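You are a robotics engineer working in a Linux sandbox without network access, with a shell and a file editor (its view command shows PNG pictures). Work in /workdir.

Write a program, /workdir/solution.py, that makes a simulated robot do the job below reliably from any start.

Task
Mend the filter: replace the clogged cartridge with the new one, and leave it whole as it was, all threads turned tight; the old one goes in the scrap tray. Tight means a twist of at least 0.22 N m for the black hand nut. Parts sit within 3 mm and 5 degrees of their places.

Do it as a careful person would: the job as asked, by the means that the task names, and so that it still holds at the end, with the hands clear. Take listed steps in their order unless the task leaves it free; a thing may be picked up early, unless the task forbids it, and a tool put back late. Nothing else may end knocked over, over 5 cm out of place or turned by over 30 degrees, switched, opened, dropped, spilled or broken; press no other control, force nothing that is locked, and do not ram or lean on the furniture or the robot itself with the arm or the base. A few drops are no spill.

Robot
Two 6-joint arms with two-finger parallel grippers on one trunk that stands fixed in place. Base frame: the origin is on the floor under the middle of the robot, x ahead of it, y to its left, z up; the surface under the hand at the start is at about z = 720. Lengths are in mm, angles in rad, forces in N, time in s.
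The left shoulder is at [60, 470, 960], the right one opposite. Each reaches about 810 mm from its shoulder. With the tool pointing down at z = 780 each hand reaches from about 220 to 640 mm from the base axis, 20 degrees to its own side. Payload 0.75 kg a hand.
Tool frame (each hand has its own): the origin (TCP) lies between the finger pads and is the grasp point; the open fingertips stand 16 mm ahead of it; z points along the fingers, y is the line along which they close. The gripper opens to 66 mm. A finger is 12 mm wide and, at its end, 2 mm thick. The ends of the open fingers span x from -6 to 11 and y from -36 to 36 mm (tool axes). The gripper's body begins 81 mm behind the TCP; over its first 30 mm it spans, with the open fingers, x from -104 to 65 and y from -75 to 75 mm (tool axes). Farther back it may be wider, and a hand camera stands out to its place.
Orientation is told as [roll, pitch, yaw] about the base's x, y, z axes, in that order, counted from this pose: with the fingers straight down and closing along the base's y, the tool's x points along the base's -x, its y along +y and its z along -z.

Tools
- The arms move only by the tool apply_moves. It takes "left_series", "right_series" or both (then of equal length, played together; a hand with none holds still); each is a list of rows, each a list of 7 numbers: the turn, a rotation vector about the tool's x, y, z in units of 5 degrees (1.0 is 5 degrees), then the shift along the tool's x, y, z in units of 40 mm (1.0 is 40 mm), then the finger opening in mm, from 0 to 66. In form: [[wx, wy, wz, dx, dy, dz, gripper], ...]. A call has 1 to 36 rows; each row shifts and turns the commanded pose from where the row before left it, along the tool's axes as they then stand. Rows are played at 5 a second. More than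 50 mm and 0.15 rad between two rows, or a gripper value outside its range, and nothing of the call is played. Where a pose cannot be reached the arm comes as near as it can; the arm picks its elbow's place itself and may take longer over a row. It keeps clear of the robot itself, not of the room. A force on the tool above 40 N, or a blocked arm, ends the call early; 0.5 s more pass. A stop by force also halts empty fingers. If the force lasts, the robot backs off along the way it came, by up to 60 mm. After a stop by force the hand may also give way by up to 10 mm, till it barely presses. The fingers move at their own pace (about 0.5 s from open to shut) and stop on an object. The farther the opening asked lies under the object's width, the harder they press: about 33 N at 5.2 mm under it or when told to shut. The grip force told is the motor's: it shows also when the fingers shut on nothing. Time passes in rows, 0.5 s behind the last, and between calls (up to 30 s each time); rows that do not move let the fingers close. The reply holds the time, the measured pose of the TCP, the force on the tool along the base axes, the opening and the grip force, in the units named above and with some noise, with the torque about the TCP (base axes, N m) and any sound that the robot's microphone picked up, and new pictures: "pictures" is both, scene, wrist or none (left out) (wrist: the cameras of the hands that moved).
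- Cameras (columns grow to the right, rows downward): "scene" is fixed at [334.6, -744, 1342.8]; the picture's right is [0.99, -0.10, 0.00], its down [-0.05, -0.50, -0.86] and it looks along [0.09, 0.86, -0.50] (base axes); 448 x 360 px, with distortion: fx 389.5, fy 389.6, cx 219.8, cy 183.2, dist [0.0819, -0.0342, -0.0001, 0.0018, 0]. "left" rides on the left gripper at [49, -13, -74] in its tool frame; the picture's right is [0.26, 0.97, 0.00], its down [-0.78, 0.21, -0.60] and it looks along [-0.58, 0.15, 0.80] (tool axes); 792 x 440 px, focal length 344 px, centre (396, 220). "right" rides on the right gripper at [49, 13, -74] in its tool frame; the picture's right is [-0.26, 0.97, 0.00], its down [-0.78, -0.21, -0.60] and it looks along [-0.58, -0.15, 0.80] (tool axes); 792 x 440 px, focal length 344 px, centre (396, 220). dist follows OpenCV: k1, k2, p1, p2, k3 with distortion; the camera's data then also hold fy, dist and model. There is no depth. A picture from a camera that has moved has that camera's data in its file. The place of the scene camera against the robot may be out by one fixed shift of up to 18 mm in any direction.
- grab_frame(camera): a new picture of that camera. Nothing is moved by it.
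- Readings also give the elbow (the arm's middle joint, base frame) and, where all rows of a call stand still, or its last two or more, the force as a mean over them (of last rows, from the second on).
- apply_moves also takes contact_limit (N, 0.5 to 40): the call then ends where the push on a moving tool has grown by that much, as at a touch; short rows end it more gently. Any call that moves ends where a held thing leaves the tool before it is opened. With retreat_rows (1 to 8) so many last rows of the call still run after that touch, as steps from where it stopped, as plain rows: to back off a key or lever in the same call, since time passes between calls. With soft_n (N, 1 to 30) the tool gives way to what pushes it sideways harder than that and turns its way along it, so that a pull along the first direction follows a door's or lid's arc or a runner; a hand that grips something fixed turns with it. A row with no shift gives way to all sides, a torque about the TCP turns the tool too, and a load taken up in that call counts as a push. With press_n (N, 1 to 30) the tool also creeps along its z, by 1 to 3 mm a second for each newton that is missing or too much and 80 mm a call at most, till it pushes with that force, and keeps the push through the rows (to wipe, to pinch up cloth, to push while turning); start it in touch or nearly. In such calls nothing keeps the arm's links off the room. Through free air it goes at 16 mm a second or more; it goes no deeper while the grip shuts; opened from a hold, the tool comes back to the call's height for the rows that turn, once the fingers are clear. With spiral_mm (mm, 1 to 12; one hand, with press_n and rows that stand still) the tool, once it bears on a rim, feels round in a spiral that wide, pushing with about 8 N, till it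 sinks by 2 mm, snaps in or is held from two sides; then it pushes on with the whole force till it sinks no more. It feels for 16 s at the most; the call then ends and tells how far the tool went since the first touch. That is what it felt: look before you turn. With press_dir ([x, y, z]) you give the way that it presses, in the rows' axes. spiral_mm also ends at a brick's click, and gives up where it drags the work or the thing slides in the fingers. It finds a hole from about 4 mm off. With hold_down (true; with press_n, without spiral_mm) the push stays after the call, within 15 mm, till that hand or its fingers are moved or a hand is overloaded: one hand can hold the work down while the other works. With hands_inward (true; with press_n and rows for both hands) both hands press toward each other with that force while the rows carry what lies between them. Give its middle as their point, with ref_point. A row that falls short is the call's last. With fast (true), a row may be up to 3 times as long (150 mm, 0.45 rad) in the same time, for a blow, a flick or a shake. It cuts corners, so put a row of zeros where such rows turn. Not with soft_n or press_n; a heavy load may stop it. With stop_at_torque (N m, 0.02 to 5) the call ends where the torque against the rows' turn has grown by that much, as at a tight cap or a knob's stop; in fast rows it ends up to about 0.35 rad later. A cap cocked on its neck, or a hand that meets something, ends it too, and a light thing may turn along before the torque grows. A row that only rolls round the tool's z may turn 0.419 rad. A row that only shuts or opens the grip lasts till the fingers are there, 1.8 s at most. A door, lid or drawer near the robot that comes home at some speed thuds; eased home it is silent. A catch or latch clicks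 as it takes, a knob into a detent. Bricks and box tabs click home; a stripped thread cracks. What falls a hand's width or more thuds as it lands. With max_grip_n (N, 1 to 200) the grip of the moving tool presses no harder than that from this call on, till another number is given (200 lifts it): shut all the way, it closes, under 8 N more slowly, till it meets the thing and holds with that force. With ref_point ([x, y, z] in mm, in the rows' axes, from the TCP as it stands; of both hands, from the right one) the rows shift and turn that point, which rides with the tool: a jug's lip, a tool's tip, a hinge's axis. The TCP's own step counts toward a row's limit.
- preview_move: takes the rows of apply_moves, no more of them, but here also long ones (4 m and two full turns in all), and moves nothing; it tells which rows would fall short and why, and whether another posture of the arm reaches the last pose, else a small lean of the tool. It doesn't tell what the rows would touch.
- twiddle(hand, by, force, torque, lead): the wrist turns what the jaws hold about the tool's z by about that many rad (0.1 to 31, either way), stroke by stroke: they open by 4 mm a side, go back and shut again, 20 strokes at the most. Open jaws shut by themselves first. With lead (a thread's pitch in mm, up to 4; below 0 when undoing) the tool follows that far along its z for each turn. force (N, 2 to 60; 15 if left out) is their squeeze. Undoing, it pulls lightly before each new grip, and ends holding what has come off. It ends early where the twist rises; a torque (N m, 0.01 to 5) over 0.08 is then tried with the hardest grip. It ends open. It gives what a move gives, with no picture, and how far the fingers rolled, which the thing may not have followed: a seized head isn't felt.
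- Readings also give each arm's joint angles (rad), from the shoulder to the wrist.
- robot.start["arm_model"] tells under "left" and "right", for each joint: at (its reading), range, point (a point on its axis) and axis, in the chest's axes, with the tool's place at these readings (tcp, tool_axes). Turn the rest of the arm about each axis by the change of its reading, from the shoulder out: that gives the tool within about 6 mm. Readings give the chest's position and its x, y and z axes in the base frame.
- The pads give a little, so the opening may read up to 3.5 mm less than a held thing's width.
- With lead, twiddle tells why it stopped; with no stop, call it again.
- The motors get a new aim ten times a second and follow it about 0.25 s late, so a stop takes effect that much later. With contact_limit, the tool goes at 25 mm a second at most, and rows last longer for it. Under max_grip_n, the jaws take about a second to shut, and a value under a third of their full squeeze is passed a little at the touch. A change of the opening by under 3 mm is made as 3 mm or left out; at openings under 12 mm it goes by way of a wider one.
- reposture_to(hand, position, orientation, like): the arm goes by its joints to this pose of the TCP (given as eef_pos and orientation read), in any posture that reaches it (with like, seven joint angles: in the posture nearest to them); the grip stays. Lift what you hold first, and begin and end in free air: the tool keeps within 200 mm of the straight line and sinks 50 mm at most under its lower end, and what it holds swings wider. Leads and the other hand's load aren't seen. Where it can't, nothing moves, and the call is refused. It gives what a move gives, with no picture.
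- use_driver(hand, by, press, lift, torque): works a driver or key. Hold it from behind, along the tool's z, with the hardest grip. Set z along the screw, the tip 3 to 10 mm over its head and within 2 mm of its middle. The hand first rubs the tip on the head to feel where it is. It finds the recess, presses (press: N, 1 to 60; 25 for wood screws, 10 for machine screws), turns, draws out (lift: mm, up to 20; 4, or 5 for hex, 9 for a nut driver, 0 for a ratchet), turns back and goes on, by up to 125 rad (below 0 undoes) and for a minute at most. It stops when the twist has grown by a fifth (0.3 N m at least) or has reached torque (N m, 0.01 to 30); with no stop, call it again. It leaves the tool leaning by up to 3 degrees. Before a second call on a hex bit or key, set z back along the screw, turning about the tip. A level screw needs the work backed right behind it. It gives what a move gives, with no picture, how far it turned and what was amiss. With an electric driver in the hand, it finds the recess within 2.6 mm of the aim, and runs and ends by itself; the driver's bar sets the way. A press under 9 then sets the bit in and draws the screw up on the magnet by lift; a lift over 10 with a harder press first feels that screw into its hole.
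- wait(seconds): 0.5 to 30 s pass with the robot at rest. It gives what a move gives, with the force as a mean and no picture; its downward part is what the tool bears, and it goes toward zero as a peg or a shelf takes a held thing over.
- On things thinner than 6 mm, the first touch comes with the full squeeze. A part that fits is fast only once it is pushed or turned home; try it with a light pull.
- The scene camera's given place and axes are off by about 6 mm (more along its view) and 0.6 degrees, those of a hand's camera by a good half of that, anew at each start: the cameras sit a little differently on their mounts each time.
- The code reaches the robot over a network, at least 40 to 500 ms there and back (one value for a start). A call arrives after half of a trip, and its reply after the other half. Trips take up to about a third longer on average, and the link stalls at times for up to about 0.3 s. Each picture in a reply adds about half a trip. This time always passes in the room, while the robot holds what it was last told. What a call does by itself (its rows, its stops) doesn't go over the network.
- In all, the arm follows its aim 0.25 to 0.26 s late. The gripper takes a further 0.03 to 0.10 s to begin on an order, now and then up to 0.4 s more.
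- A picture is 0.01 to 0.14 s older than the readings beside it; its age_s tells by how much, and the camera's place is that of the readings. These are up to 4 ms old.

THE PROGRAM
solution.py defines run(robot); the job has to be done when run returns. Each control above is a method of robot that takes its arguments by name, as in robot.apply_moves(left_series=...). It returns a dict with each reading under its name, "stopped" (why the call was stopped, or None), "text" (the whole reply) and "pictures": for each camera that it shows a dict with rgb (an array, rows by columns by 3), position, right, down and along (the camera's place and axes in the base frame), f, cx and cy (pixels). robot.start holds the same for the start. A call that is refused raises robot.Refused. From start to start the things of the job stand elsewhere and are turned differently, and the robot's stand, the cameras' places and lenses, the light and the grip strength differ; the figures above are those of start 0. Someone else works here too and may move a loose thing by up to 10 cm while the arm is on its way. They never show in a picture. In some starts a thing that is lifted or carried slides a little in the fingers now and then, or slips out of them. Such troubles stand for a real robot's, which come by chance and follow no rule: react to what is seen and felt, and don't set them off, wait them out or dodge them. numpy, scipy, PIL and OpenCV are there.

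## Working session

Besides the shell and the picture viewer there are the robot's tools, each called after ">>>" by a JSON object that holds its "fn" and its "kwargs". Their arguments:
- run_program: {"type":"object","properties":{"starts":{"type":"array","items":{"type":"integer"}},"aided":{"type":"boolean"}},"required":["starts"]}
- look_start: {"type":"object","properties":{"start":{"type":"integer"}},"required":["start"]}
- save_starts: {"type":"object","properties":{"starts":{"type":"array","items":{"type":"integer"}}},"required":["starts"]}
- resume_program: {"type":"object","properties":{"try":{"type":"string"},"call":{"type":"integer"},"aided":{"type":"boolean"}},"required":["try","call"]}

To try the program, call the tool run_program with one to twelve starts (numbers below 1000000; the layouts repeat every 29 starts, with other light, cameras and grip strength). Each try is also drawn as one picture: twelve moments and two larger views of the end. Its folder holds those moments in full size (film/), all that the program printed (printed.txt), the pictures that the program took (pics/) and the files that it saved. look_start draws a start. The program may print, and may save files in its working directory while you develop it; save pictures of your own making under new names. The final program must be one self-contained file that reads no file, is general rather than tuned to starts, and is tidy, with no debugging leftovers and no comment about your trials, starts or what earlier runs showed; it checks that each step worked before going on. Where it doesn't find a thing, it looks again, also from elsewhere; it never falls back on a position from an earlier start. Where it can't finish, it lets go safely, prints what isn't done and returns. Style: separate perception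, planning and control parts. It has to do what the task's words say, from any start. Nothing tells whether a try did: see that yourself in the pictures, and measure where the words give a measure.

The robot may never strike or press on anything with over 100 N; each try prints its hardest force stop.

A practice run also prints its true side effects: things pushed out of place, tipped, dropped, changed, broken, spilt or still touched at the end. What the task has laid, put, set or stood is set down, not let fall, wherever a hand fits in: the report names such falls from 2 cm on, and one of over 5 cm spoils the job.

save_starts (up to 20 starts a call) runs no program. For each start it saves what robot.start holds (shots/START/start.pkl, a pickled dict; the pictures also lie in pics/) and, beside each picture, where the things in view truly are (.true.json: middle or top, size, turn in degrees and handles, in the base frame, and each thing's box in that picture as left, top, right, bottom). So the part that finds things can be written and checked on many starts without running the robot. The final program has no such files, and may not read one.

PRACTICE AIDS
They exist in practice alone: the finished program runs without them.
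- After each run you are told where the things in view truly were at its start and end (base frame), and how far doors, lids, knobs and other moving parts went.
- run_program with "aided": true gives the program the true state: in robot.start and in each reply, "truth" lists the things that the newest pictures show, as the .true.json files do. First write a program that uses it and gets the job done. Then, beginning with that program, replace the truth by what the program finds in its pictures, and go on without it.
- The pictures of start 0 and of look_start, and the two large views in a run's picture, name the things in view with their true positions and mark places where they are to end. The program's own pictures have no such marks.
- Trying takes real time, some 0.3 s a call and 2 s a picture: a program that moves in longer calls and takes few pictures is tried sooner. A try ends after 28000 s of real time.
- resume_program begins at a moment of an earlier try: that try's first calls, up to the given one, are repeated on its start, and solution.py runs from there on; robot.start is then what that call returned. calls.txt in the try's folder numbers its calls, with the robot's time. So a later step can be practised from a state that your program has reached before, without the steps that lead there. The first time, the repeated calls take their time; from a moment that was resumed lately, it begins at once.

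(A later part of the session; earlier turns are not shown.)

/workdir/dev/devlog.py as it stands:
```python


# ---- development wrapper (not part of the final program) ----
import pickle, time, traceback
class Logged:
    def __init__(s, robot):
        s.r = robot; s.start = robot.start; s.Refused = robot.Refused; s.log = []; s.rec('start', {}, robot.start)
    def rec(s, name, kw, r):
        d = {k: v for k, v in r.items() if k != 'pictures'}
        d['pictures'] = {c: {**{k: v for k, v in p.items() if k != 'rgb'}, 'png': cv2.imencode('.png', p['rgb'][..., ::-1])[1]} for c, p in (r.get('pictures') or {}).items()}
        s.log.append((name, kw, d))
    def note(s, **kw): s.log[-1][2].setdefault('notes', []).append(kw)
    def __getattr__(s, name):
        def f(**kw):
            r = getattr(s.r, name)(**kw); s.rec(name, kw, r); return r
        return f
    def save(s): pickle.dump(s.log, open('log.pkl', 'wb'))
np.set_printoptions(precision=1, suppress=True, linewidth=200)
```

```bash
cd /workdir && ls && wc -l src/*.py dev/*.py && cat dev/mk.sh && cat dev/fake.py
```

```text
bak
dev
pics
runs
shots
solution.py
src
start0
   129 src/10_geometry.py
   101 src/20_estimation.py
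   165 src/30_shapes.py
   338 src/40_perception.py
   207 src/50_control.py
   258 src/60_planning.py
    83 src/70_job.py
   212 src/72_handling.py
   145 src/74_threading.py
   112 src/80_main.py
    12 dev/a1.py
    15 dev/a2.py
    33 dev/ba.py
    52 dev/ba2.py
    42 dev/c1.py
    41 dev/cal.py
    21 dev/chk.py
    22 dev/col.py
    43 dev/core.py
    49 dev/devfit.py
    18 dev/devlog.py
    22 dev/e1.py
    17 dev/e2.py
    37 dev/e3.py
    30 dev/e4.py
     8 dev/e5.py
     8 dev/e6.py
    97 dev/eng.py
    16 dev/exp.py
    68 dev/fake.py
    22 dev/fing.py
    46 dev/fing2.py
    10 dev/fkt.py
    25 dev/full.py
    24 dev/k1.py
     8 dev/k2.py
    22 dev/k3.py
    22 dev/k4.py
    14 dev/k5.py
    19 dev/k6.py
    11 dev/k7.py
    28 dev/k8.py
    88 dev/lib.py
    11 dev/mont.py
    23 dev/ov.py
    17 dev/reach.py
    21 dev/sid.py
    19 dev/sid2.py
    17 dev/sid3.py
     9 dev/sid4.py
    32 dev/sid5.py
    19 dev/sid6.py
    13 dev/sid7.py
    32 dev/snap.py
     7 dev/snapdata.py
    19 dev/t1.py
    17 dev/t2.py
    10 dev/t3.py
    15 dev/tab.py
     6 dev/tab2.py
    21 dev/tr.py
    37 dev/trk.py
     9 dev/trv.py
    29 dev/x1.py
    19 dev/x2.py
    32 dev/x3.py
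    23 dev/x4.py
     6 dev/z.py
  3203 total
#!/bin/bash
cd /workdir; cat src/*.py dev/devlog.py dev/devfit.py "$@" > solution.py; python3 -c "import solution" && date
exec(open('/workdir/dev/core.py').read())
import traceback
def truth(n):
    T={}
    for f in glob.glob(f'/workdir/shots/{n}/pics/*.true.json'):
        for t in json.load(open(f))['things']: T[t['name']]=t
    return T
class Fake:
    class Refused(Exception): pass
    def __init__(s,n):
        s.start=pickle.load(open(f'/workdir/shots/{n}/start.pkl','rb')); s.T={h:reading(s.start,h) for h in HANDS}; s.gap=dict(left=66,right=66); s.n=0; s.rows=0; s.trace=[]
    def reply(s):
        s.n+=1; d=dict(stopped=None)
        for h in HANDS:
            d[h+'_eef_pos']=s.T[h][:3,3]; d[h+'_orientation']=Rotation.from_matrix(s.T[h][:3,:3]@FINGERS_DOWN).as_euler('xyz'); d[h+'_finger_gap']=s.gap[h]; d[h+'_joint angles']=[0]*7; d[h+'_wrist_torque']=np.array([0,0,getattr(s,'tw',0.)])
        return d
    def reposture_to(s,**k): return s.reply()
    def apply_moves(s,**k):
        for h in HANDS:
            for r in k.get(h+'_series',[]):
                s.T[h]=s.T[h]@pose(np.array(r[3:6])*40,np.array(r[:3])*np.radians(5)); s.rows+=1; s.trace.append((h,s.T[h]))
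                if r[6]>0: s.gap[h]=r[6]
        rl=sum(r[2] for h in HANDS for r in k.get(h+'_series',[]))*np.radians(5); s.tw=1. if 0.05<rl<0.21 else 0.
        d=s.reply()
        if k.get('stop_at_torque')==0.12 and s.J.nut_height()<1.5: d['stopped']='torque'
        return d
Arm.commanded=lambda s,j,lead=0,push=0: pose(SHOULDER[s.side])@forward(j)[0]
Arm.learn=lambda *a:None
def lower(s,tool,step=4.5):
    h=-12 if step==4.5 else 0
    ld=s.rig.scene.load(s.hand); z=apply(tool@ld.local,[0,0,0])[2]
    if z<TABLE: h=-20
    s.move(raised(tool,-h)); return h<0
Arm.lower=lower
def grip(s,arm,thing):
    s.rig.robot.gap[arm.side]=WIDTH[thing.name]; arm.fingers(0)
    if not (thing is s.nut and thing.parent and s.log and s.log[-1].startswith('nut')): s.log.append('%s %s%.2f'%(thing.name[:3],arm.side[0],lean(arm.hand.pose())))
Handling.grip=grip
_lg=Handling.let_go
def lg(s,arm,thing):
    s.log.append('->%s'%('(%d,%d)'%tuple(thing.position()[:2]) if not thing.parent else thing.parent.name)); _lg(s,arm,thing)
Handling.let_go=lg
def look(s,arm,seek=()):
    for t in s.scene.things.values(): t.known=True
    s.looks+=1; return list(s.scene.things.values())
Looking.look=look
_la=Looking.look_at
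def la(s,arm,*a,**k):
    r=_la(s,arm,*a,**k)
    if not r: s.log.append('NOVIEW-'+arm.side[0])
    return r
Looking.look_at=la
_sl=Planner.shifting
def sl(s,shifts):
    r=_sl(s,shifts); print('   slide',r and (r[0].name,round(lean(r[1]),2),r[0].reading_for(r[1]).round(2).tolist(),r[2])); return r
Planner.shifting=sl
def setup(n):
    R=Fake(n); J=Job(R); T=truth(n); J.log=[]; J.looks=0; R.J=J
    b=T['water filter base']; y=np.radians(b['yaw']); J.base.reset(None,pose(np.array(b['centre'])-rot(UP*y)@[43.3,9,77],UP*y),spread(0,0))
    J.new.reset(None,pose(np.r_[T['new cartridge']['centre'][:2],TABLE]),spread(0,0))
    t=T['filter scrap']; J.tray.reset(None,pose(np.r_[t['top'][:2],TABLE],UP*np.radians(t['yaw'])),spread(0,0))
    c=J.scene.cells; J.scene.bare=(c[...,0]>285)&(c[...,0]<640)&(c[...,1]>-480)&(c[...,1]<380)
    return R,J
if __name__=='__main__':
  for n in map(int,sys.argv[1:]):
    try:
        R,J=setup(n); t0=time.time(); J.mend(); print(n,' '.join(J.log),'| calls',R.n,'rows',R.rows,'looks',J.looks,'cpu %.0f'%(time.time()-t0),flush=True)
    except Exception: print(n,J.log); traceback.print_exc()
```

```bash
cd /workdir && cat src/10_geometry.py src/50_control.py
```

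```text
"""Mend the water filter: nut off, housing off, swap the cartridge, housing on, nut tight.

Parts of this file: geometry, estimation, perception, control, planning, the job.
Lengths are in mm and angles in rad; a pose is a 4 x 4 matrix in the robot's base frame.
"""
from itertools import product

import cv2
import numpy as np
from scipy.linalg import block_diag
from scipy.spatial.transform import Rotation


class Trouble(Exception):
    """A step cannot be finished."""


class Lost(Trouble):
    """A thing is not, or no longer, where it was believed to be."""

    def __init__(self, thing, how):
        super().__init__(f"the {thing.name} {how}")
        self.thing = thing


# ======================================================================================
# Geometry
# ======================================================================================

TABLE = 720.0
UP = np.array([0.0, 0.0, 1.0])
FINGERS_DOWN = np.diag([-1.0, 1.0, -1.0])
HANDS = ("left", "right")

SHOULDER = {"left": np.array([60.0, 470.0, 960.0]), "right": np.array([60.0, -470.0, 960.0])}
LINKS = np.array([[0, 0, 0], [0, 0, 0], [59.55, 0, 300], [0, 0, 300], [0, 0, 0], [0, 0, 0]])
JOINT_AXES = np.eye(3)[[2, 1, 1, 2, 1, 2]]
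HAND_LENGTH = 199.7
UPPER_ARM, FOREARM = np.linalg.norm(LINKS[2:4], axis=1)
ELBOW_STRAIGHT = np.arctan2(LINKS[2, 0], LINKS[2, 2])


def rot(vector):
    return cv2.Rodrigues(np.asarray(vector, float))[0]


def rotvec(matrix):
    return Rotation.from_matrix(matrix).as_rotvec()


def pose(position=(0, 0, 0), turn=(0, 0, 0)):
    """A pose from a position and a rotation vector or matrix."""
    result = np.eye(4)
    result[:3, :3] = turn if np.ndim(turn) == 2 else rot(turn)
    result[:3, 3] = position
    return result


def inverse(frame):
    return pose(-frame[:3, :3].T @ frame[:3, 3], frame[:3, :3].T)


def apply(frame, points):
    return np.asarray(points, float) @ frame[:3, :3].T + frame[:3, 3]


def difference(start, end):
    """Shift and turn from one pose to another, in the axes of the first."""
    step = inverse(start) @ end
    return np.r_[step[:3, 3], rotvec(step[:3, :3])]


def adjoint(frame):
    """Turns a small motion in the frame's own axes into one in the base frame."""
    turn, result = frame[:3, :3], np.zeros((6, 6))
    result[:3, :3] = result[3:, 3:] = turn
    result[:3, 3:] = np.cross(frame[:3, 3], turn.T).T
    return result


def raised(frame, height):
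    return pose(UP * height) @ frame


def lean(frame):
    """The angle between the frame's z axis and the upright line."""
    return np.arccos(min(abs(frame[2, 2]), 1.0))


def righted(frame):
    """The nearest turn whose z axis points up."""
    axis = np.cross(frame[:3, 2], UP)
    size = np.linalg.norm(axis)
    return rot(axis / max(size, 1e-9) * np.arctan2(size, frame[2, 2])) @ frame[:3, :3]


def blend(start, end, share):
    step = difference(start, end) * share
    return start @ pose(step[:3], step[3:])


def forward(joints):
    """The tool's pose from the shoulder, and the small motion that each joint gives."""
    frame, screws = np.eye(4), []
    for link, axis, angle in zip(LINKS, JOINT_AXES, joints):
        frame = frame @ pose(link, axis * angle)
        direction = frame[:3, :3] @ axis
        screws.append(np.r_[np.cross(frame[:3, 3], direction), direction])
    return frame @ pose(UP * HAND_LENGTH), np.array(screws).T


def backward(tool):
    """Joint angles, elbow up, for a tool pose from the shoulder; stretched out if too far."""
    x, y, z = tool[:3, 3] - HAND_LENGTH * tool[:3, 2]
    cosine = (x * x + y * y + z * z - UPPER_ARM ** 2 - FOREARM ** 2) / (2 * UPPER_ARM * FOREARM)
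    bend, waist = np.arccos(np.clip(cosine, -1, 1)), np.arctan2(y, x)
    upper = np.arctan2(np.hypot(x, y), z) - np.arctan2(FOREARM * np.sin(bend), UPPER_ARM + FOREARM * np.cos(bend))
    wrist = (rot(UP * waist) @ rot([0, upper + bend, 0])).T @ tool[:3, :3]
    return np.array([waist, upper - ELBOW_STRAIGHT, bend + ELBOW_STRAIGHT, np.arctan2(wrist[1, 2], wrist[0, 2]),
                     np.arccos(np.clip(wrist[2, 2], -1, 1)), np.arctan2(wrist[2, 1], -wrist[2, 0])])


def bearing(origin, point):
    return np.arctan2(point[1] - origin[1], point[0] - origin[0])


def tool_pose(position, heading, tilt=0.0, roll=0.0):
    """Fingers down, then tilted towards the heading and rolled about themselves."""
    return pose(position, rot(UP * heading) @ rot([0, -tilt, 0]) @ FINGERS_DOWN @ rot(UP * roll))


# ======================================================================================
# Control: soft joints with friction, driven to true poses
# ======================================================================================

def line(start, end, step=25.0, turn=0.12):
    """Poses along a straight way, without its start."""
    change = difference(start, end)
    count = int(max(np.linalg.norm(change[:3]) / step, np.linalg.norm(change[3:]) / turn)) + 1
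    return [blend(start, end, (k + 1) / count) for k in range(count)]


def row_poses(start, end):
    """A step, cut into as many rows as the robot needs for it."""
    only_rolls = np.abs(difference(start, end)[:5]).max() < 1e-6
    return line(start, end, 42, 0.415 if only_rolls else 0.148)


class Arm:
    """Sends one arm its rows. The command leads the wanted angles by the joints' sag and friction."""

    SCATTER = np.array([1.0, 2.5, 3.0, 1.2, 3.0, 2.0]) / 1000  # of where a joint comes to rest
    EASING = np.array([0.5, 3.0, 2.5, 0.5, 2.0, 0.0]) / 1000  # so much less friction shows in a short move
    SAG = np.array([0, 38, 0, 0, 60, 0]) / 1e6  # rad for each mm of lever, under the arm's own weight
    GIVE = np.array([0, 3.1, 2.5, 0, 13, 0]) / 1e6  # the same, for each newton at the tool

    def __init__(self, rig, side):
        self.rig, self.side, self.hand = rig, side, rig.scene.hands[side]
        self.friction = np.array([2.5, 14.0, 6.0, 2.8, 3.8, 2.2]) / 1000
        self.bias = np.zeros(6)
        self.doubt = np.tile(np.diag([1.0, 0.4]), (6, 1, 1))  # of each joint's bias and friction, in scatters
        self.opening = 66.0
        self.command, self.command_known = None, False

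    def value(self, name):
        return self.rig.reply[f"{self.side}_{name}"]

    def joints(self):
        return self.hand.linkage.reading

    def tool_reading(self):
        turn = Rotation.from_euler("xyz", self.value("orientation")).as_matrix() @ FINGERS_DOWN
        return pose(self.value("eef_pos"), turn)

    def commanded(self, joints, lead=0.0, push=0.0):
        """The pose to command for the joints to rest at these angles, bearing down with a push."""
        tool, screws = forward(joints)
        levers = -(screws[2] + np.cross(screws[3:].T, apply(tool, UP * -110))[:, 2])
        sag = levers * (self.SAG - push * self.GIVE) + [0, 0, 0.009, 0, 0, 0] + self.bias
        return pose(SHOULDER[self.side]) @ forward(joints - sag + lead)[0]

    def synchronise(self):
        """Rows count from the commanded pose, which is not told: set it to a known one, without moving."""
        command = self.commanded(self.joints())
        orientation = Rotation.from_matrix(command[:3, :3] @ FINGERS_DOWN).as_euler("xyz")
        try:
            self.rig.call("reposture_to", hand=self.side, position=command[:3, 3].tolist(),
                          orientation=orientation.tolist(), like=list(self.value("joint angles")))
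            self.command_known = True
        except self.rig.robot.Refused:
            self.command_known = False
        if self.command_known or self.command is None:
            self.command = command

    def play(self, commands, **options):
        """Plays commanded poses as rows. Returns why the robot stopped early, or None."""
        steps = [step for start, end in zip([self.command] + commands, commands) for step in row_poses(start, end)]
        for first in range(0, len(steps), 36):
            chunk = steps[first:first + 36]
            changes = [difference(start, end) for start, end in zip([self.command] + chunk, chunk)]
            rows = [np.r_[change[3:] / np.radians(5), change[:3] / 40, self.opening].round(6).tolist()
                    for change in changes]
            stopped = self.rig.call("apply_moves", **{self.side + "_series": rows}, **options)["stopped"]
            self.command = self.commanded(self.joints()) if stopped else chunk[-1]
            self.command_known &= not stopped
            self.rig.check_loads()
            if stopped and "torque" not in stopped:
                raise Trouble(f"the {self.side} arm was stopped: {stopped}")
            if stopped:
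                return stopped
        return None

    def drive(self, waypoints, free=True, push=0.0, strained=False, **options):
        """Takes the joints through sets of angles, one in each row; then takes their strain off, unless it is to stay.

        A move through free air teaches the arm's model.
        """
        start = joints = self.joints()
        strain, commands = np.zeros(6), []
        for wanted in [start] * (2 if push else 0) + waypoints:
            strain = np.clip(strain + (wanted - joints) / 0.0012, -1, 1)
            joints, way = wanted, np.trunc(strain)
            way[1] = way[1] or np.sign(push)
            friction = np.maximum(self.friction - self.EASING * np.exp(-np.abs(joints - start) / 0.015), 0)
            commands.append(self.commanded(joints, way * friction, push))
        stopped = self.play(commands + commands[-1:] * 2 + ([] if strained else [self.commanded(joints)]), **options)
        if free and not stopped:
            self.learn(self.joints() - joints, way)
        return stopped

    def learn(self, missed, way):
        """Recursive least squares for the bias and the friction of each joint that has just moved."""
        self.command_known &= bool((np.abs(missed) < 6 * self.SCATTER).all())
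        missed = np.clip(missed, -3 * self.SCATTER, 3 * self.SCATTER)
        for joint in np.flatnonzero(way):
            row, doubt = np.array([1.0, -way[joint]]), self.doubt[joint] + np.diag([0.025, 0.001])
            gain = doubt @ row / (1 + row @ doubt @ row)
            self.doubt[joint] = doubt - np.outer(gain, row @ doubt)
            self.bias[joint] += gain[0] * missed[joint]
            self.friction[joint] = max(self.friction[joint] + gain[1] * missed[joint], 0.001)

    def follow(self, path, **options):
        """Moves the true tool through the poses."""
        if not reachable(self.hand, *path, slack=0.08):
            raise Trouble(f"a pose is out of the {self.side} arm's reach")
        return self.drive([self.hand.reading_for(tool) for tool in path], **options)

    def move(self, tool, step=25.0, **options):
        return self.follow(line(self.hand.pose(), tool, step), **options)

    def roll(self, angle, pace=0.41, **options):
        """Turns the last joint alone, by about so much in each row. A stop on torque needs such plain rows."""
        angles = np.linspace(0, angle, int(abs(angle) / pace) + 2)[1:]
        return self.play([self.command @ pose(turn=UP * part) for part in angles], **options)

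    def error(self, tool, point=(0, 0, 0)):
        """How far a point of the tool is from where it would be at the given pose."""
        return apply(self.hand.pose(), point) - apply(tool, point)

    def settle(self, tool, sideways=1.2, upright=2.5, point=(0, 0, 0), tries=5):
        """Nudges a point of the tool to within tolerance, with as few joints as will do. Returns whether it is."""
        scale = np.array([sideways, sideways, upright, 0.015, 0.015, 0.04])
        for attempt in range(tries + 1):
            now = self.hand.pose()
            miss = np.r_[-self.error(tool, point), rotvec(tool[:3, :3] @ now[:3, :3].T)] / scale
            settled = np.hypot(*miss[:2]) < 1 and np.abs(miss).max() < 1
            if settled or attempt == tries:
                return settled
            motions = adjoint(pose(-apply(now, point))) @ self.hand.linkage.motions() / scale[:, None]
            for joints in ([0], [0, 4], [0, 1, 4], [0, 1, 2, 3, 4, 5]):
                step = np.eye(6)[:, joints] @ np.linalg.lstsq(motions[:, joints], miss, rcond=None)[0]
                if (np.abs(motions @ step - miss) < [0.4, 0.4, 0.8, 0.8, 0.8, 0.8]).all():
                    break
            self.drive([self.joints() + step])

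    def press(self, force):
        """Bears straight down for a moment. Returns how far the tool has sunk."""
        before = self.hand.position()[2]
        self.drive([self.joints()], free=False, push=force)
        return before - self.hand.position()[2]

    def bear_down(self, force):
        """Bears straight down until the arm is relaxed or moved."""
        self.drive([self.joints()], free=False, push=force, strained=True)

    def lower(self, tool, step=4.5):
        """Goes down to a pose in short steps. Returns whether something has stopped the tool above it."""
        for _ in range(40):
            height = self.error(tool)[2]
            if height < 3:
                return False
            self.follow([raised(tool, height - step)], free=False)
            if height - self.error(tool)[2] < 0.5 * step and self.press(8) < 3:
                break
        return True

    def relax(self):
        self.play([self.commanded(self.joints())])

    def twist(self):
        """The torque against the tool's rolling about its own axis, as the motors tell it."""
        return -self.tool_reading()[:3, 2] @ self.value("wrist_torque")

    def fingers(self, opening):
        self.opening = float(opening)
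        self.play([self.command] * 2)
        return self.hand.gap


class Rig:
    """The robot: passes calls on and feeds their readings and pictures to the scene."""

    def __init__(self, robot):
        self.robot, self.scene, self.reply = robot, Scene(), robot.start
        self.arms = {side: Arm(self, side) for side in HANDS}
        self.take(robot.start)

    def take(self, reply):
        self.reply = reply
        for arm in self.arms.values():
            arm.hand.read(arm.tool_reading())
            arm.hand.gap = float(arm.value("finger_gap"))

    def call(self, name, **arguments):
        self.take(getattr(self.robot, name)(**arguments))
        return self.reply

    def check_loads(self):
        for arm in self.arms.values():
            load = self.scene.load(arm.hand)
            if load and arm.hand.gap < WIDTH[load.name] - 12:
                self.scene.forget(load)
                raise Lost(load, "has slipped out of the fingers")

    def view(self, arm):
        return self.scene.view(arm.side, self.robot.grab_frame(camera=arm.side)["pictures"][arm.side])
```

```bash
cd /workdir && cat src/60_planning.py src/70_job.py
```

```text
# ======================================================================================
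# Planning: reach, clearance, viewpoints, grasps, free places and ways
# ======================================================================================

JOINT_RANGE = np.array([[-2.9, -1.0, ELBOW_STRAIGHT + 0.28, -2.9, 0.3, -2.93], [2.9, 1.1, 2.7, 2.9, 2.09, 2.93]])
REST = {"left": tool_pose((270, 320, 1060), -0.62, 0.2), "right": tool_pose((270, -320, 1060), 0.62, 0.2)}
CARRY_LEVEL = TABLE + ROD_TOP + 14  # the underside of a carried thing clears everything that stands about
GRIP_HEIGHT = {"nut": 22.0, "housing": 92.0, "old cartridge": 76.0, "new cartridge": 76.0}
GRIP_TILTS = (0.15, 0.3, 0.45, 0.6, 0.75, 0.9, 1.05)
TURNING_RANGE = 566.0  # from a shoulder, within which an upright hand can turn the nut and lift it


def reachable(hand, *tools, slack=0.0):
    return all((JOINT_RANGE[0] - slack < joints).all() and (joints < JOINT_RANGE[1] + slack).all()
               for joints in map(hand.reading_for, tools))


def awkwardness(hand, tool):
    """Grows as the wrist is twisted or the elbow stretched; infinite out of reach."""
    if not reachable(hand, tool):
        return np.inf
    joints = hand.reading_for(tool)
    return 0.4 * abs(joints[3]) + 0.1 * abs(joints[5]) + 1.5 * max(0.0, 0.75 + ELBOW_STRAIGHT - joints[2])


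def heading_to(hand, point):
    return bearing(SHOULDER[hand.name], point)


def range_to(hand, point):
    return np.hypot(*(point[:2] - SHOULDER[hand.name][:2]))


def backed(tool, distance):
    return tool @ pose(UP * -distance)


def looking_at(hand, point, distance, tilt, swing=0.0):
    """A tool pose that shows a point in the open part of the picture, between the fingertips."""
    sight = CAMERA_MOUNT[hand.name][:3, :3] @ [0, -0.15, 1]
    tool = tool_pose((0, 0, 0), heading_to(hand, point) + swing, tilt)
    return pose(point - apply(tool, CAMERA_MOUNT[hand.name][:3, 3] + sight * distance)) @ tool


def entry_depth(thing):
    """How far the tool is drawn back from its grasp for the fingertips to be clear of the thing."""
    return thing.height - GRIP_HEIGHT[thing.name] + 28


def within_reach(hand, tool):
    """The pose, drawn towards the shoulder as far as is needed."""
    inward = pose(rot(UP * heading_to(hand, tool[:3, 3])) @ [-12, 0, 0])
    for _ in range(20):
        if reachable(hand, tool):
            break
        tool = inward @ tool
    return tool


def sweep(hand, *corners):
    """Poses along straight ways from corner to corner, on which the last joint keeps off its end stop."""
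    path = []
    for start, end in zip(corners, corners[1:]):
        roll = hand.reading_for(end)[5] - hand.reading_for(start)[5]
        unrolled = end @ pose(turn=UP * -roll)
        count = max(len(line(start, unrolled)), int(abs(roll) / 0.12) + 1)
        path += [blend(start, unrolled, share) @ pose(turn=UP * roll * share)
                 for share in np.arange(1, count + 1) / count]
    return path


def separation(body, frames, other):
    """The least distance from a thing or a hand of a body, given as (pose, part) pairs, at any of its poses."""
    frame, parts = other.pose(), other.parts
    skin = np.vstack([apply(place, part.skin) for place, part in body])
    skin = np.vstack([apply(inverse(frame) @ one, skin) for one in frames])
    other_skin = np.vstack([part.skin for part in parts])
    other_skin = np.vstack([apply(inverse(one) @ frame, other_skin) for one in frames])
    return min([part.distances(skin).max(1).min() for part in parts]
               + [part.distances(apply(inverse(place), other_skin)).max(1).min() for place, part in body])


class Place:
    """Where a thing's underside is to stand: an offset from the thing that bears it, or a point on the table."""

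    def __init__(self, support, offset):
        self.support, self.offset = support, np.array(offset, float)
        self.on_rod = support is not None and support.name == "base"

    def position(self):
        return apply(self.support.pose(), self.offset) if self.support else self.offset

    def headroom(self):
        """How far a thing has to go straight up to be free of the place."""
        return CARRY_LEVEL - self.position()[2] if self.on_rod else 45.0


def place_of(thing):
    return Place(thing.parent, thing.local[:3, 3])


class Planner:
    def __init__(self, scene):
        self.scene = scene

    # ---- clearance and ways ----

    def clearance(self, hand, tools, ignore=(), gap=None):
        """The least distance of the hand and its load, at any of the poses, from all other things."""
        held = [thing for thing in self.scene.things.values() if thing.parent is hand]
        own = [(pose(), part) for part in hand_parts(gap or hand.gap)]
        own += [(thing.local, part) for thing in held if thing not in ignore for part in thing.parts]
        lowest = min(apply(tool @ frame, part.skin)[:, 2].min() for tool in tools for frame, part in own)
        least = 4 * (lowest - TABLE)  # the table's height is known far better than the things' places
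        for other in self.scene.solids():
            if other is not hand and other not in held and other not in ignore:
                least = min(least, separation(own, tools, other) - (25 if isinstance(other, Hand) else 0))
        return least

    def route(self, hand, goal, margin=25.0):
        """Poses from here to the goal: straight if that is clear, else over the top. None if there is no way."""
        start = hand.pose()
        margin = min(margin, self.clearance(hand, [start, goal]) - 1)
        if margin < 1 or not reachable(hand, goal):
            return None
        top = max(start[2, 3], goal[2, 3])
        for height in [None, *np.arange(top, 1140, 35)]:
            corners = [start, goal]
            if height:
                corners[1:1] = [within_reach(hand, raised(end, height - end[2, 3])) for end in corners]
            path = sweep(hand, *corners)
            if reachable(hand, *path, slack=0.05) and self.clearance(hand, path) >= margin:
                return path
        return None

    def way_over(self, hand, load, goal):
        """A route to the goal on which a load is first raised to the carrying level, and above it if that can be."""
        start = hand.pose()
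        high = within_reach(hand, raised(start, max(0.0, CARRY_LEVEL - load.position()[2])))
        for extra in (25, 12, 0):
            up, over = sweep(hand, start, raised(high, extra)), sweep(hand, raised(high, extra), raised(goal, extra), goal)
            if reachable(hand, *up, *over, slack=0.05) and self.clearance(hand, over) > 9:
                return up + over
        return self.route(hand, goal)

    def way_to_view(self, hand, point, distance, tilt, swing=0.0, margin=30.0):
        """A route to the viewpoint nearest to the wished one that can be had."""
        for farther in (0, 30, 60, 100, 150, 220):
            for more in (0, 0.12, -0.12, 0.25, -0.25, 0.4):
                tool = looking_at(hand, point, distance + farther, tilt + more, swing)
                if reachable(hand, tool) and tool[2, 3] > 915 and self.clearance(hand, [tool]) > margin:
                    path = self.route(hand, tool)
                    if path:
                        return path
        return None

    # ---- grasps and places ----

    def stance(self, hand, thing, frame, grasp, headroom):
        """The easiest clear way for a hand to hold a round thing that has the given pose: (cost, tool).

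        The grasp is the tool's pose in the thing's frame; it may be turned freely about the thing's axis.
        """
        options = []
        for angle in np.arange(36) * np.pi / 18:
            tool = frame @ pose(turn=UP * angle) @ grasp
            if abs(tool[2, 1]) < 0.25 and reachable(hand, tool):
                tools = [tool, backed(tool, entry_depth(thing)), raised(tool, headroom / 2), raised(tool, headroom)]
                options.append((max(awkwardness(hand, one) for one in tools) + abs(tool[2, 1]), tools))
        ignore = [thing, *self.scene.hands.values()] + [other for other in self.scene.things.values()
                                                        if other.name in SEATS and other.parent
                                                        and np.hypot(*(other.position() - frame[:3, 3])[:2]) < 10]
        for cost, tools in sorted(options, key=lambda option: option[0]):
            if cost < np.inf and self.clearance(hand, tools, ignore, 66.0) > 10:
                return cost, tools[0]
        return np.inf, None

    def placing(self, hand, thing, place, grasp=None):
        """The easiest way to stand a thing at a place: (cost, tool)."""
        frame = pose(place.position(), UP * heading_to(hand, place.position()))
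        return self.stance(hand, thing, frame, inverse(thing.local) if grasp is None else grasp, place.headroom())

    @staticmethod
    def tilts(thing, onward):
        """The tilts at which a thing may be gripped. The nut goes onto the rod in an upright hand, to be turned."""
        if thing.name != "nut":
            return GRIP_TILTS
        return (0.0,) if onward else (0.0, *GRIP_TILTS)

    def grasp(self, thing, place, onward=None):
        """The easiest (hand, tool) to take a thing from a place with, such that it can be stood at another; or None."""
        best, choice = np.inf, None
        for hand in self.scene.hands.values():
            for tilt in self.tilts(thing, onward):
                grasp = tool_pose(UP * GRIP_HEIGHT[thing.name], 0, tilt)
                cost, tool = self.placing(hand, thing, place, grasp) if tilt < best else (np.inf, None)
                if onward and cost < np.inf:
                    cost += self.placing(hand, thing, onward, grasp)[0]
                if cost + tilt < best:
                    best, choice = cost + tilt, (hand, tool)
        return choice

    def free_places(self, thing):
        """The cells of the table, each with a cost for standing a thing there: it should be bare all round."""
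        cells = self.scene.cells.reshape(-1, 3)
        room = 10 * cv2.distanceTransform(np.pad(self.scene.bare, 1).astype(np.uint8), cv2.DIST_L2, 5)[1:-1, 1:-1]
        cost = np.where(room > thing.radius + 22, 0.01 * np.maximum(0, 100 - room), np.inf).ravel()
        for other in self.scene.things.values():
            if other.known and other is not thing:
                local = apply(inverse(other.pose()), cells)
                apart = np.min([part.distances(local)[:, :16].max(1) for part in other.parts], axis=0)
                cost += np.where(apart > thing.radius + 30, 0.008 * np.maximum(0, 140 - apart), np.inf)
        return cells, cost

    def parking(self, thing, hands, usable):
        """The best free place, near the thing and within easy reach of the hands, that passes a test."""
        cells, cost = self.free_places(thing)
        cost += 0.002 * np.linalg.norm(cells - thing.position(), axis=1) + 0.003 * np.maximum(0, cells[:, 0] - 480)
        for hand in hands:
            ranges = np.linalg.norm(cells[:, :2] - SHOULDER[hand.name][:2], axis=1)
            cost += 0.006 * np.maximum(0, np.abs(ranges - 420) - 70)
        for _ in range(30):
            best = cost.argmin()
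            if cost[best] < np.inf and usable(Place(None, cells[best])):
                return Place(None, cells[best])
            cost[np.linalg.norm(cells - cells[best], axis=1) < 30] = np.inf
        raise Trouble(f"there is no free place for the {thing.name}")

    # ---- shifting the whole filter ----

    def shifts_into_range(self):
        """Ways to shift the filter after which an upright hand reaches its nut, the shortest first."""
        foot, shifts = self.scene.things["base"].position(), []
        for hand, aside in product(self.scene.hands.values(), (0.0, 0.3, -0.3, 0.6, -0.6)):
            distance = (range_to(hand, foot) - TURNING_RANGE + 18) / np.cos(aside)
            shifts.append(rot(UP * (heading_to(hand, foot) + aside)) @ [-distance, 0, 0])
        return sorted(shifts, key=np.linalg.norm)

    def shifting(self, shifts):
        """The (hand, tool, shift) to move the filter by its nut, by the first shift that has room; or None."""
        base, nut = self.scene.things["base"], self.scene.things["nut"]
        centre = nut.position() + UP * GRIP_HEIGHT["nut"]
        whole, body = self.scene.group(base), [(pose(), part) for part in base.parts]
        others = [thing for thing in self.scene.things.values() if thing.known and thing not in whole]
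        for shift in shifts:
            frames = [pose(shift * share) @ base.pose() for share in (0.5, 1.0)]
            if min(separation(body, frames, other) for other in others) < 10:
                continue
            hand = min(self.scene.hands.values(), key=lambda one: range_to(one, centre + shift / 2))
            for tilt in GRIP_TILTS:
                tool = tool_pose(centre, heading_to(hand, centre), tilt)
                tools = [tool, backed(tool, entry_depth(nut)), raised(tool, 25), raised(pose(shift) @ tool, 25)]
                if (max(awkwardness(hand, one) for one in tools) < 0.4
                        and self.clearance(hand, tools[:2], [*whole[1:], *self.scene.hands.values()], 66.0) > 10):
                    return hand, tool, shift
        return None


# ======================================================================================
# The job, part 1: moving about and looking
# ======================================================================================

SURVEY_POINTS = [(430, -40), (560, -200), (560, 170), (380, -240), (380, 170), (520, -400), (650, -30)]


class Looking:
    def __init__(self, robot):
        self.rig = Rig(robot)
        self.scene, self.arms = self.rig.scene, self.rig.arms
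        self.planner = Planner(self.scene)
        self.base, self.housing, self.nut, self.old, self.new, self.tray = self.scene.things.values()
        self.home = None  # where the filter stood, if it has had to be brought closer

    def other(self, arm):
        return self.arms["left" if arm.side == "right" else "right"]

    def nearest(self, point):
        return sorted(self.arms.values(), key=lambda arm: range_to(arm.hand, point))

    def go(self, arm, path):
        if path is None:
            raise Trouble(f"the {arm.side} hand has no free way")
        if not arm.command_known:
            arm.synchronise()
        arm.follow(path)

    def travel(self, arm, goal):
        if np.linalg.norm(difference(arm.hand.pose(), goal) * spread(1, 100)) > 3:
            self.go(arm, self.planner.route(arm.hand, goal))

    def rest(self, arm):
        if np.linalg.norm(arm.error(REST[arm.side])) > 30:
            self.travel(arm, REST[arm.side])

    def look(self, arm, seek=()):
        """Takes a picture. Returns the things that showed where they are now believed to be."""
        view = self.rig.view(arm)
        if arm.hand.gap > 62:
            self.scene.fit_fingers(view)
        seen = self.scene.observe(view)
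        for thing in seek:
            if not thing.known and self.scene.search(view, thing):
                seen += self.scene.group(thing)
        return seen

    def look_at(self, arm, point, distance, tilt, swing=0.0, seek=(), margin=30.0):
        path = self.planner.way_to_view(arm.hand, np.array(point, float), distance, tilt, swing, margin)
        if path is None:
            return []
        self.go(arm, path)
        return self.look(arm, seek)

    def find(self, things, first=()):
        """Looks over the table, with either hand and from several sides, until all the things are known."""
        for swing in (0.0, 0.5, -0.5):
            for x, y in [*first, *SURVEY_POINTS]:
                if all(thing.known for thing in things):
                    return
                point = np.array([x, y, TABLE + 40])
                arm = min(self.nearest(point), key=lambda one: self.scene.load(one.hand) is not None)
                self.rest(self.other(arm))
                self.look_at(arm, point, 450, 0.05, swing, things)
        missing = [thing.name for thing in things if not thing.known]
        if missing:
            raise Trouble("the " + " and the ".join(missing) + " cannot be found")

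    def survey(self):
        """Finds the things, then shows each arm the filter from several sides to learn that arm's errors."""
        wanted = (self.base, self.tray, self.new)
        for arm in self.arms.values():
            arm.synchronise()
            self.look(arm, wanted)
        for arm in self.arms.values():
            arm.move(REST[arm.side])
        self.find(wanted)
        for arm in self.nearest(self.base.position())[::-1]:
            self.rest(self.other(arm))
            for distance, tilt, swing in ((380, 0.35, 0), (300, 0.0, 0.6), (300, 0.0, -0.6), (290, -0.15, 0)):
                self.look_at(arm, self.base.position() + UP * 80, distance, tilt, swing)
```

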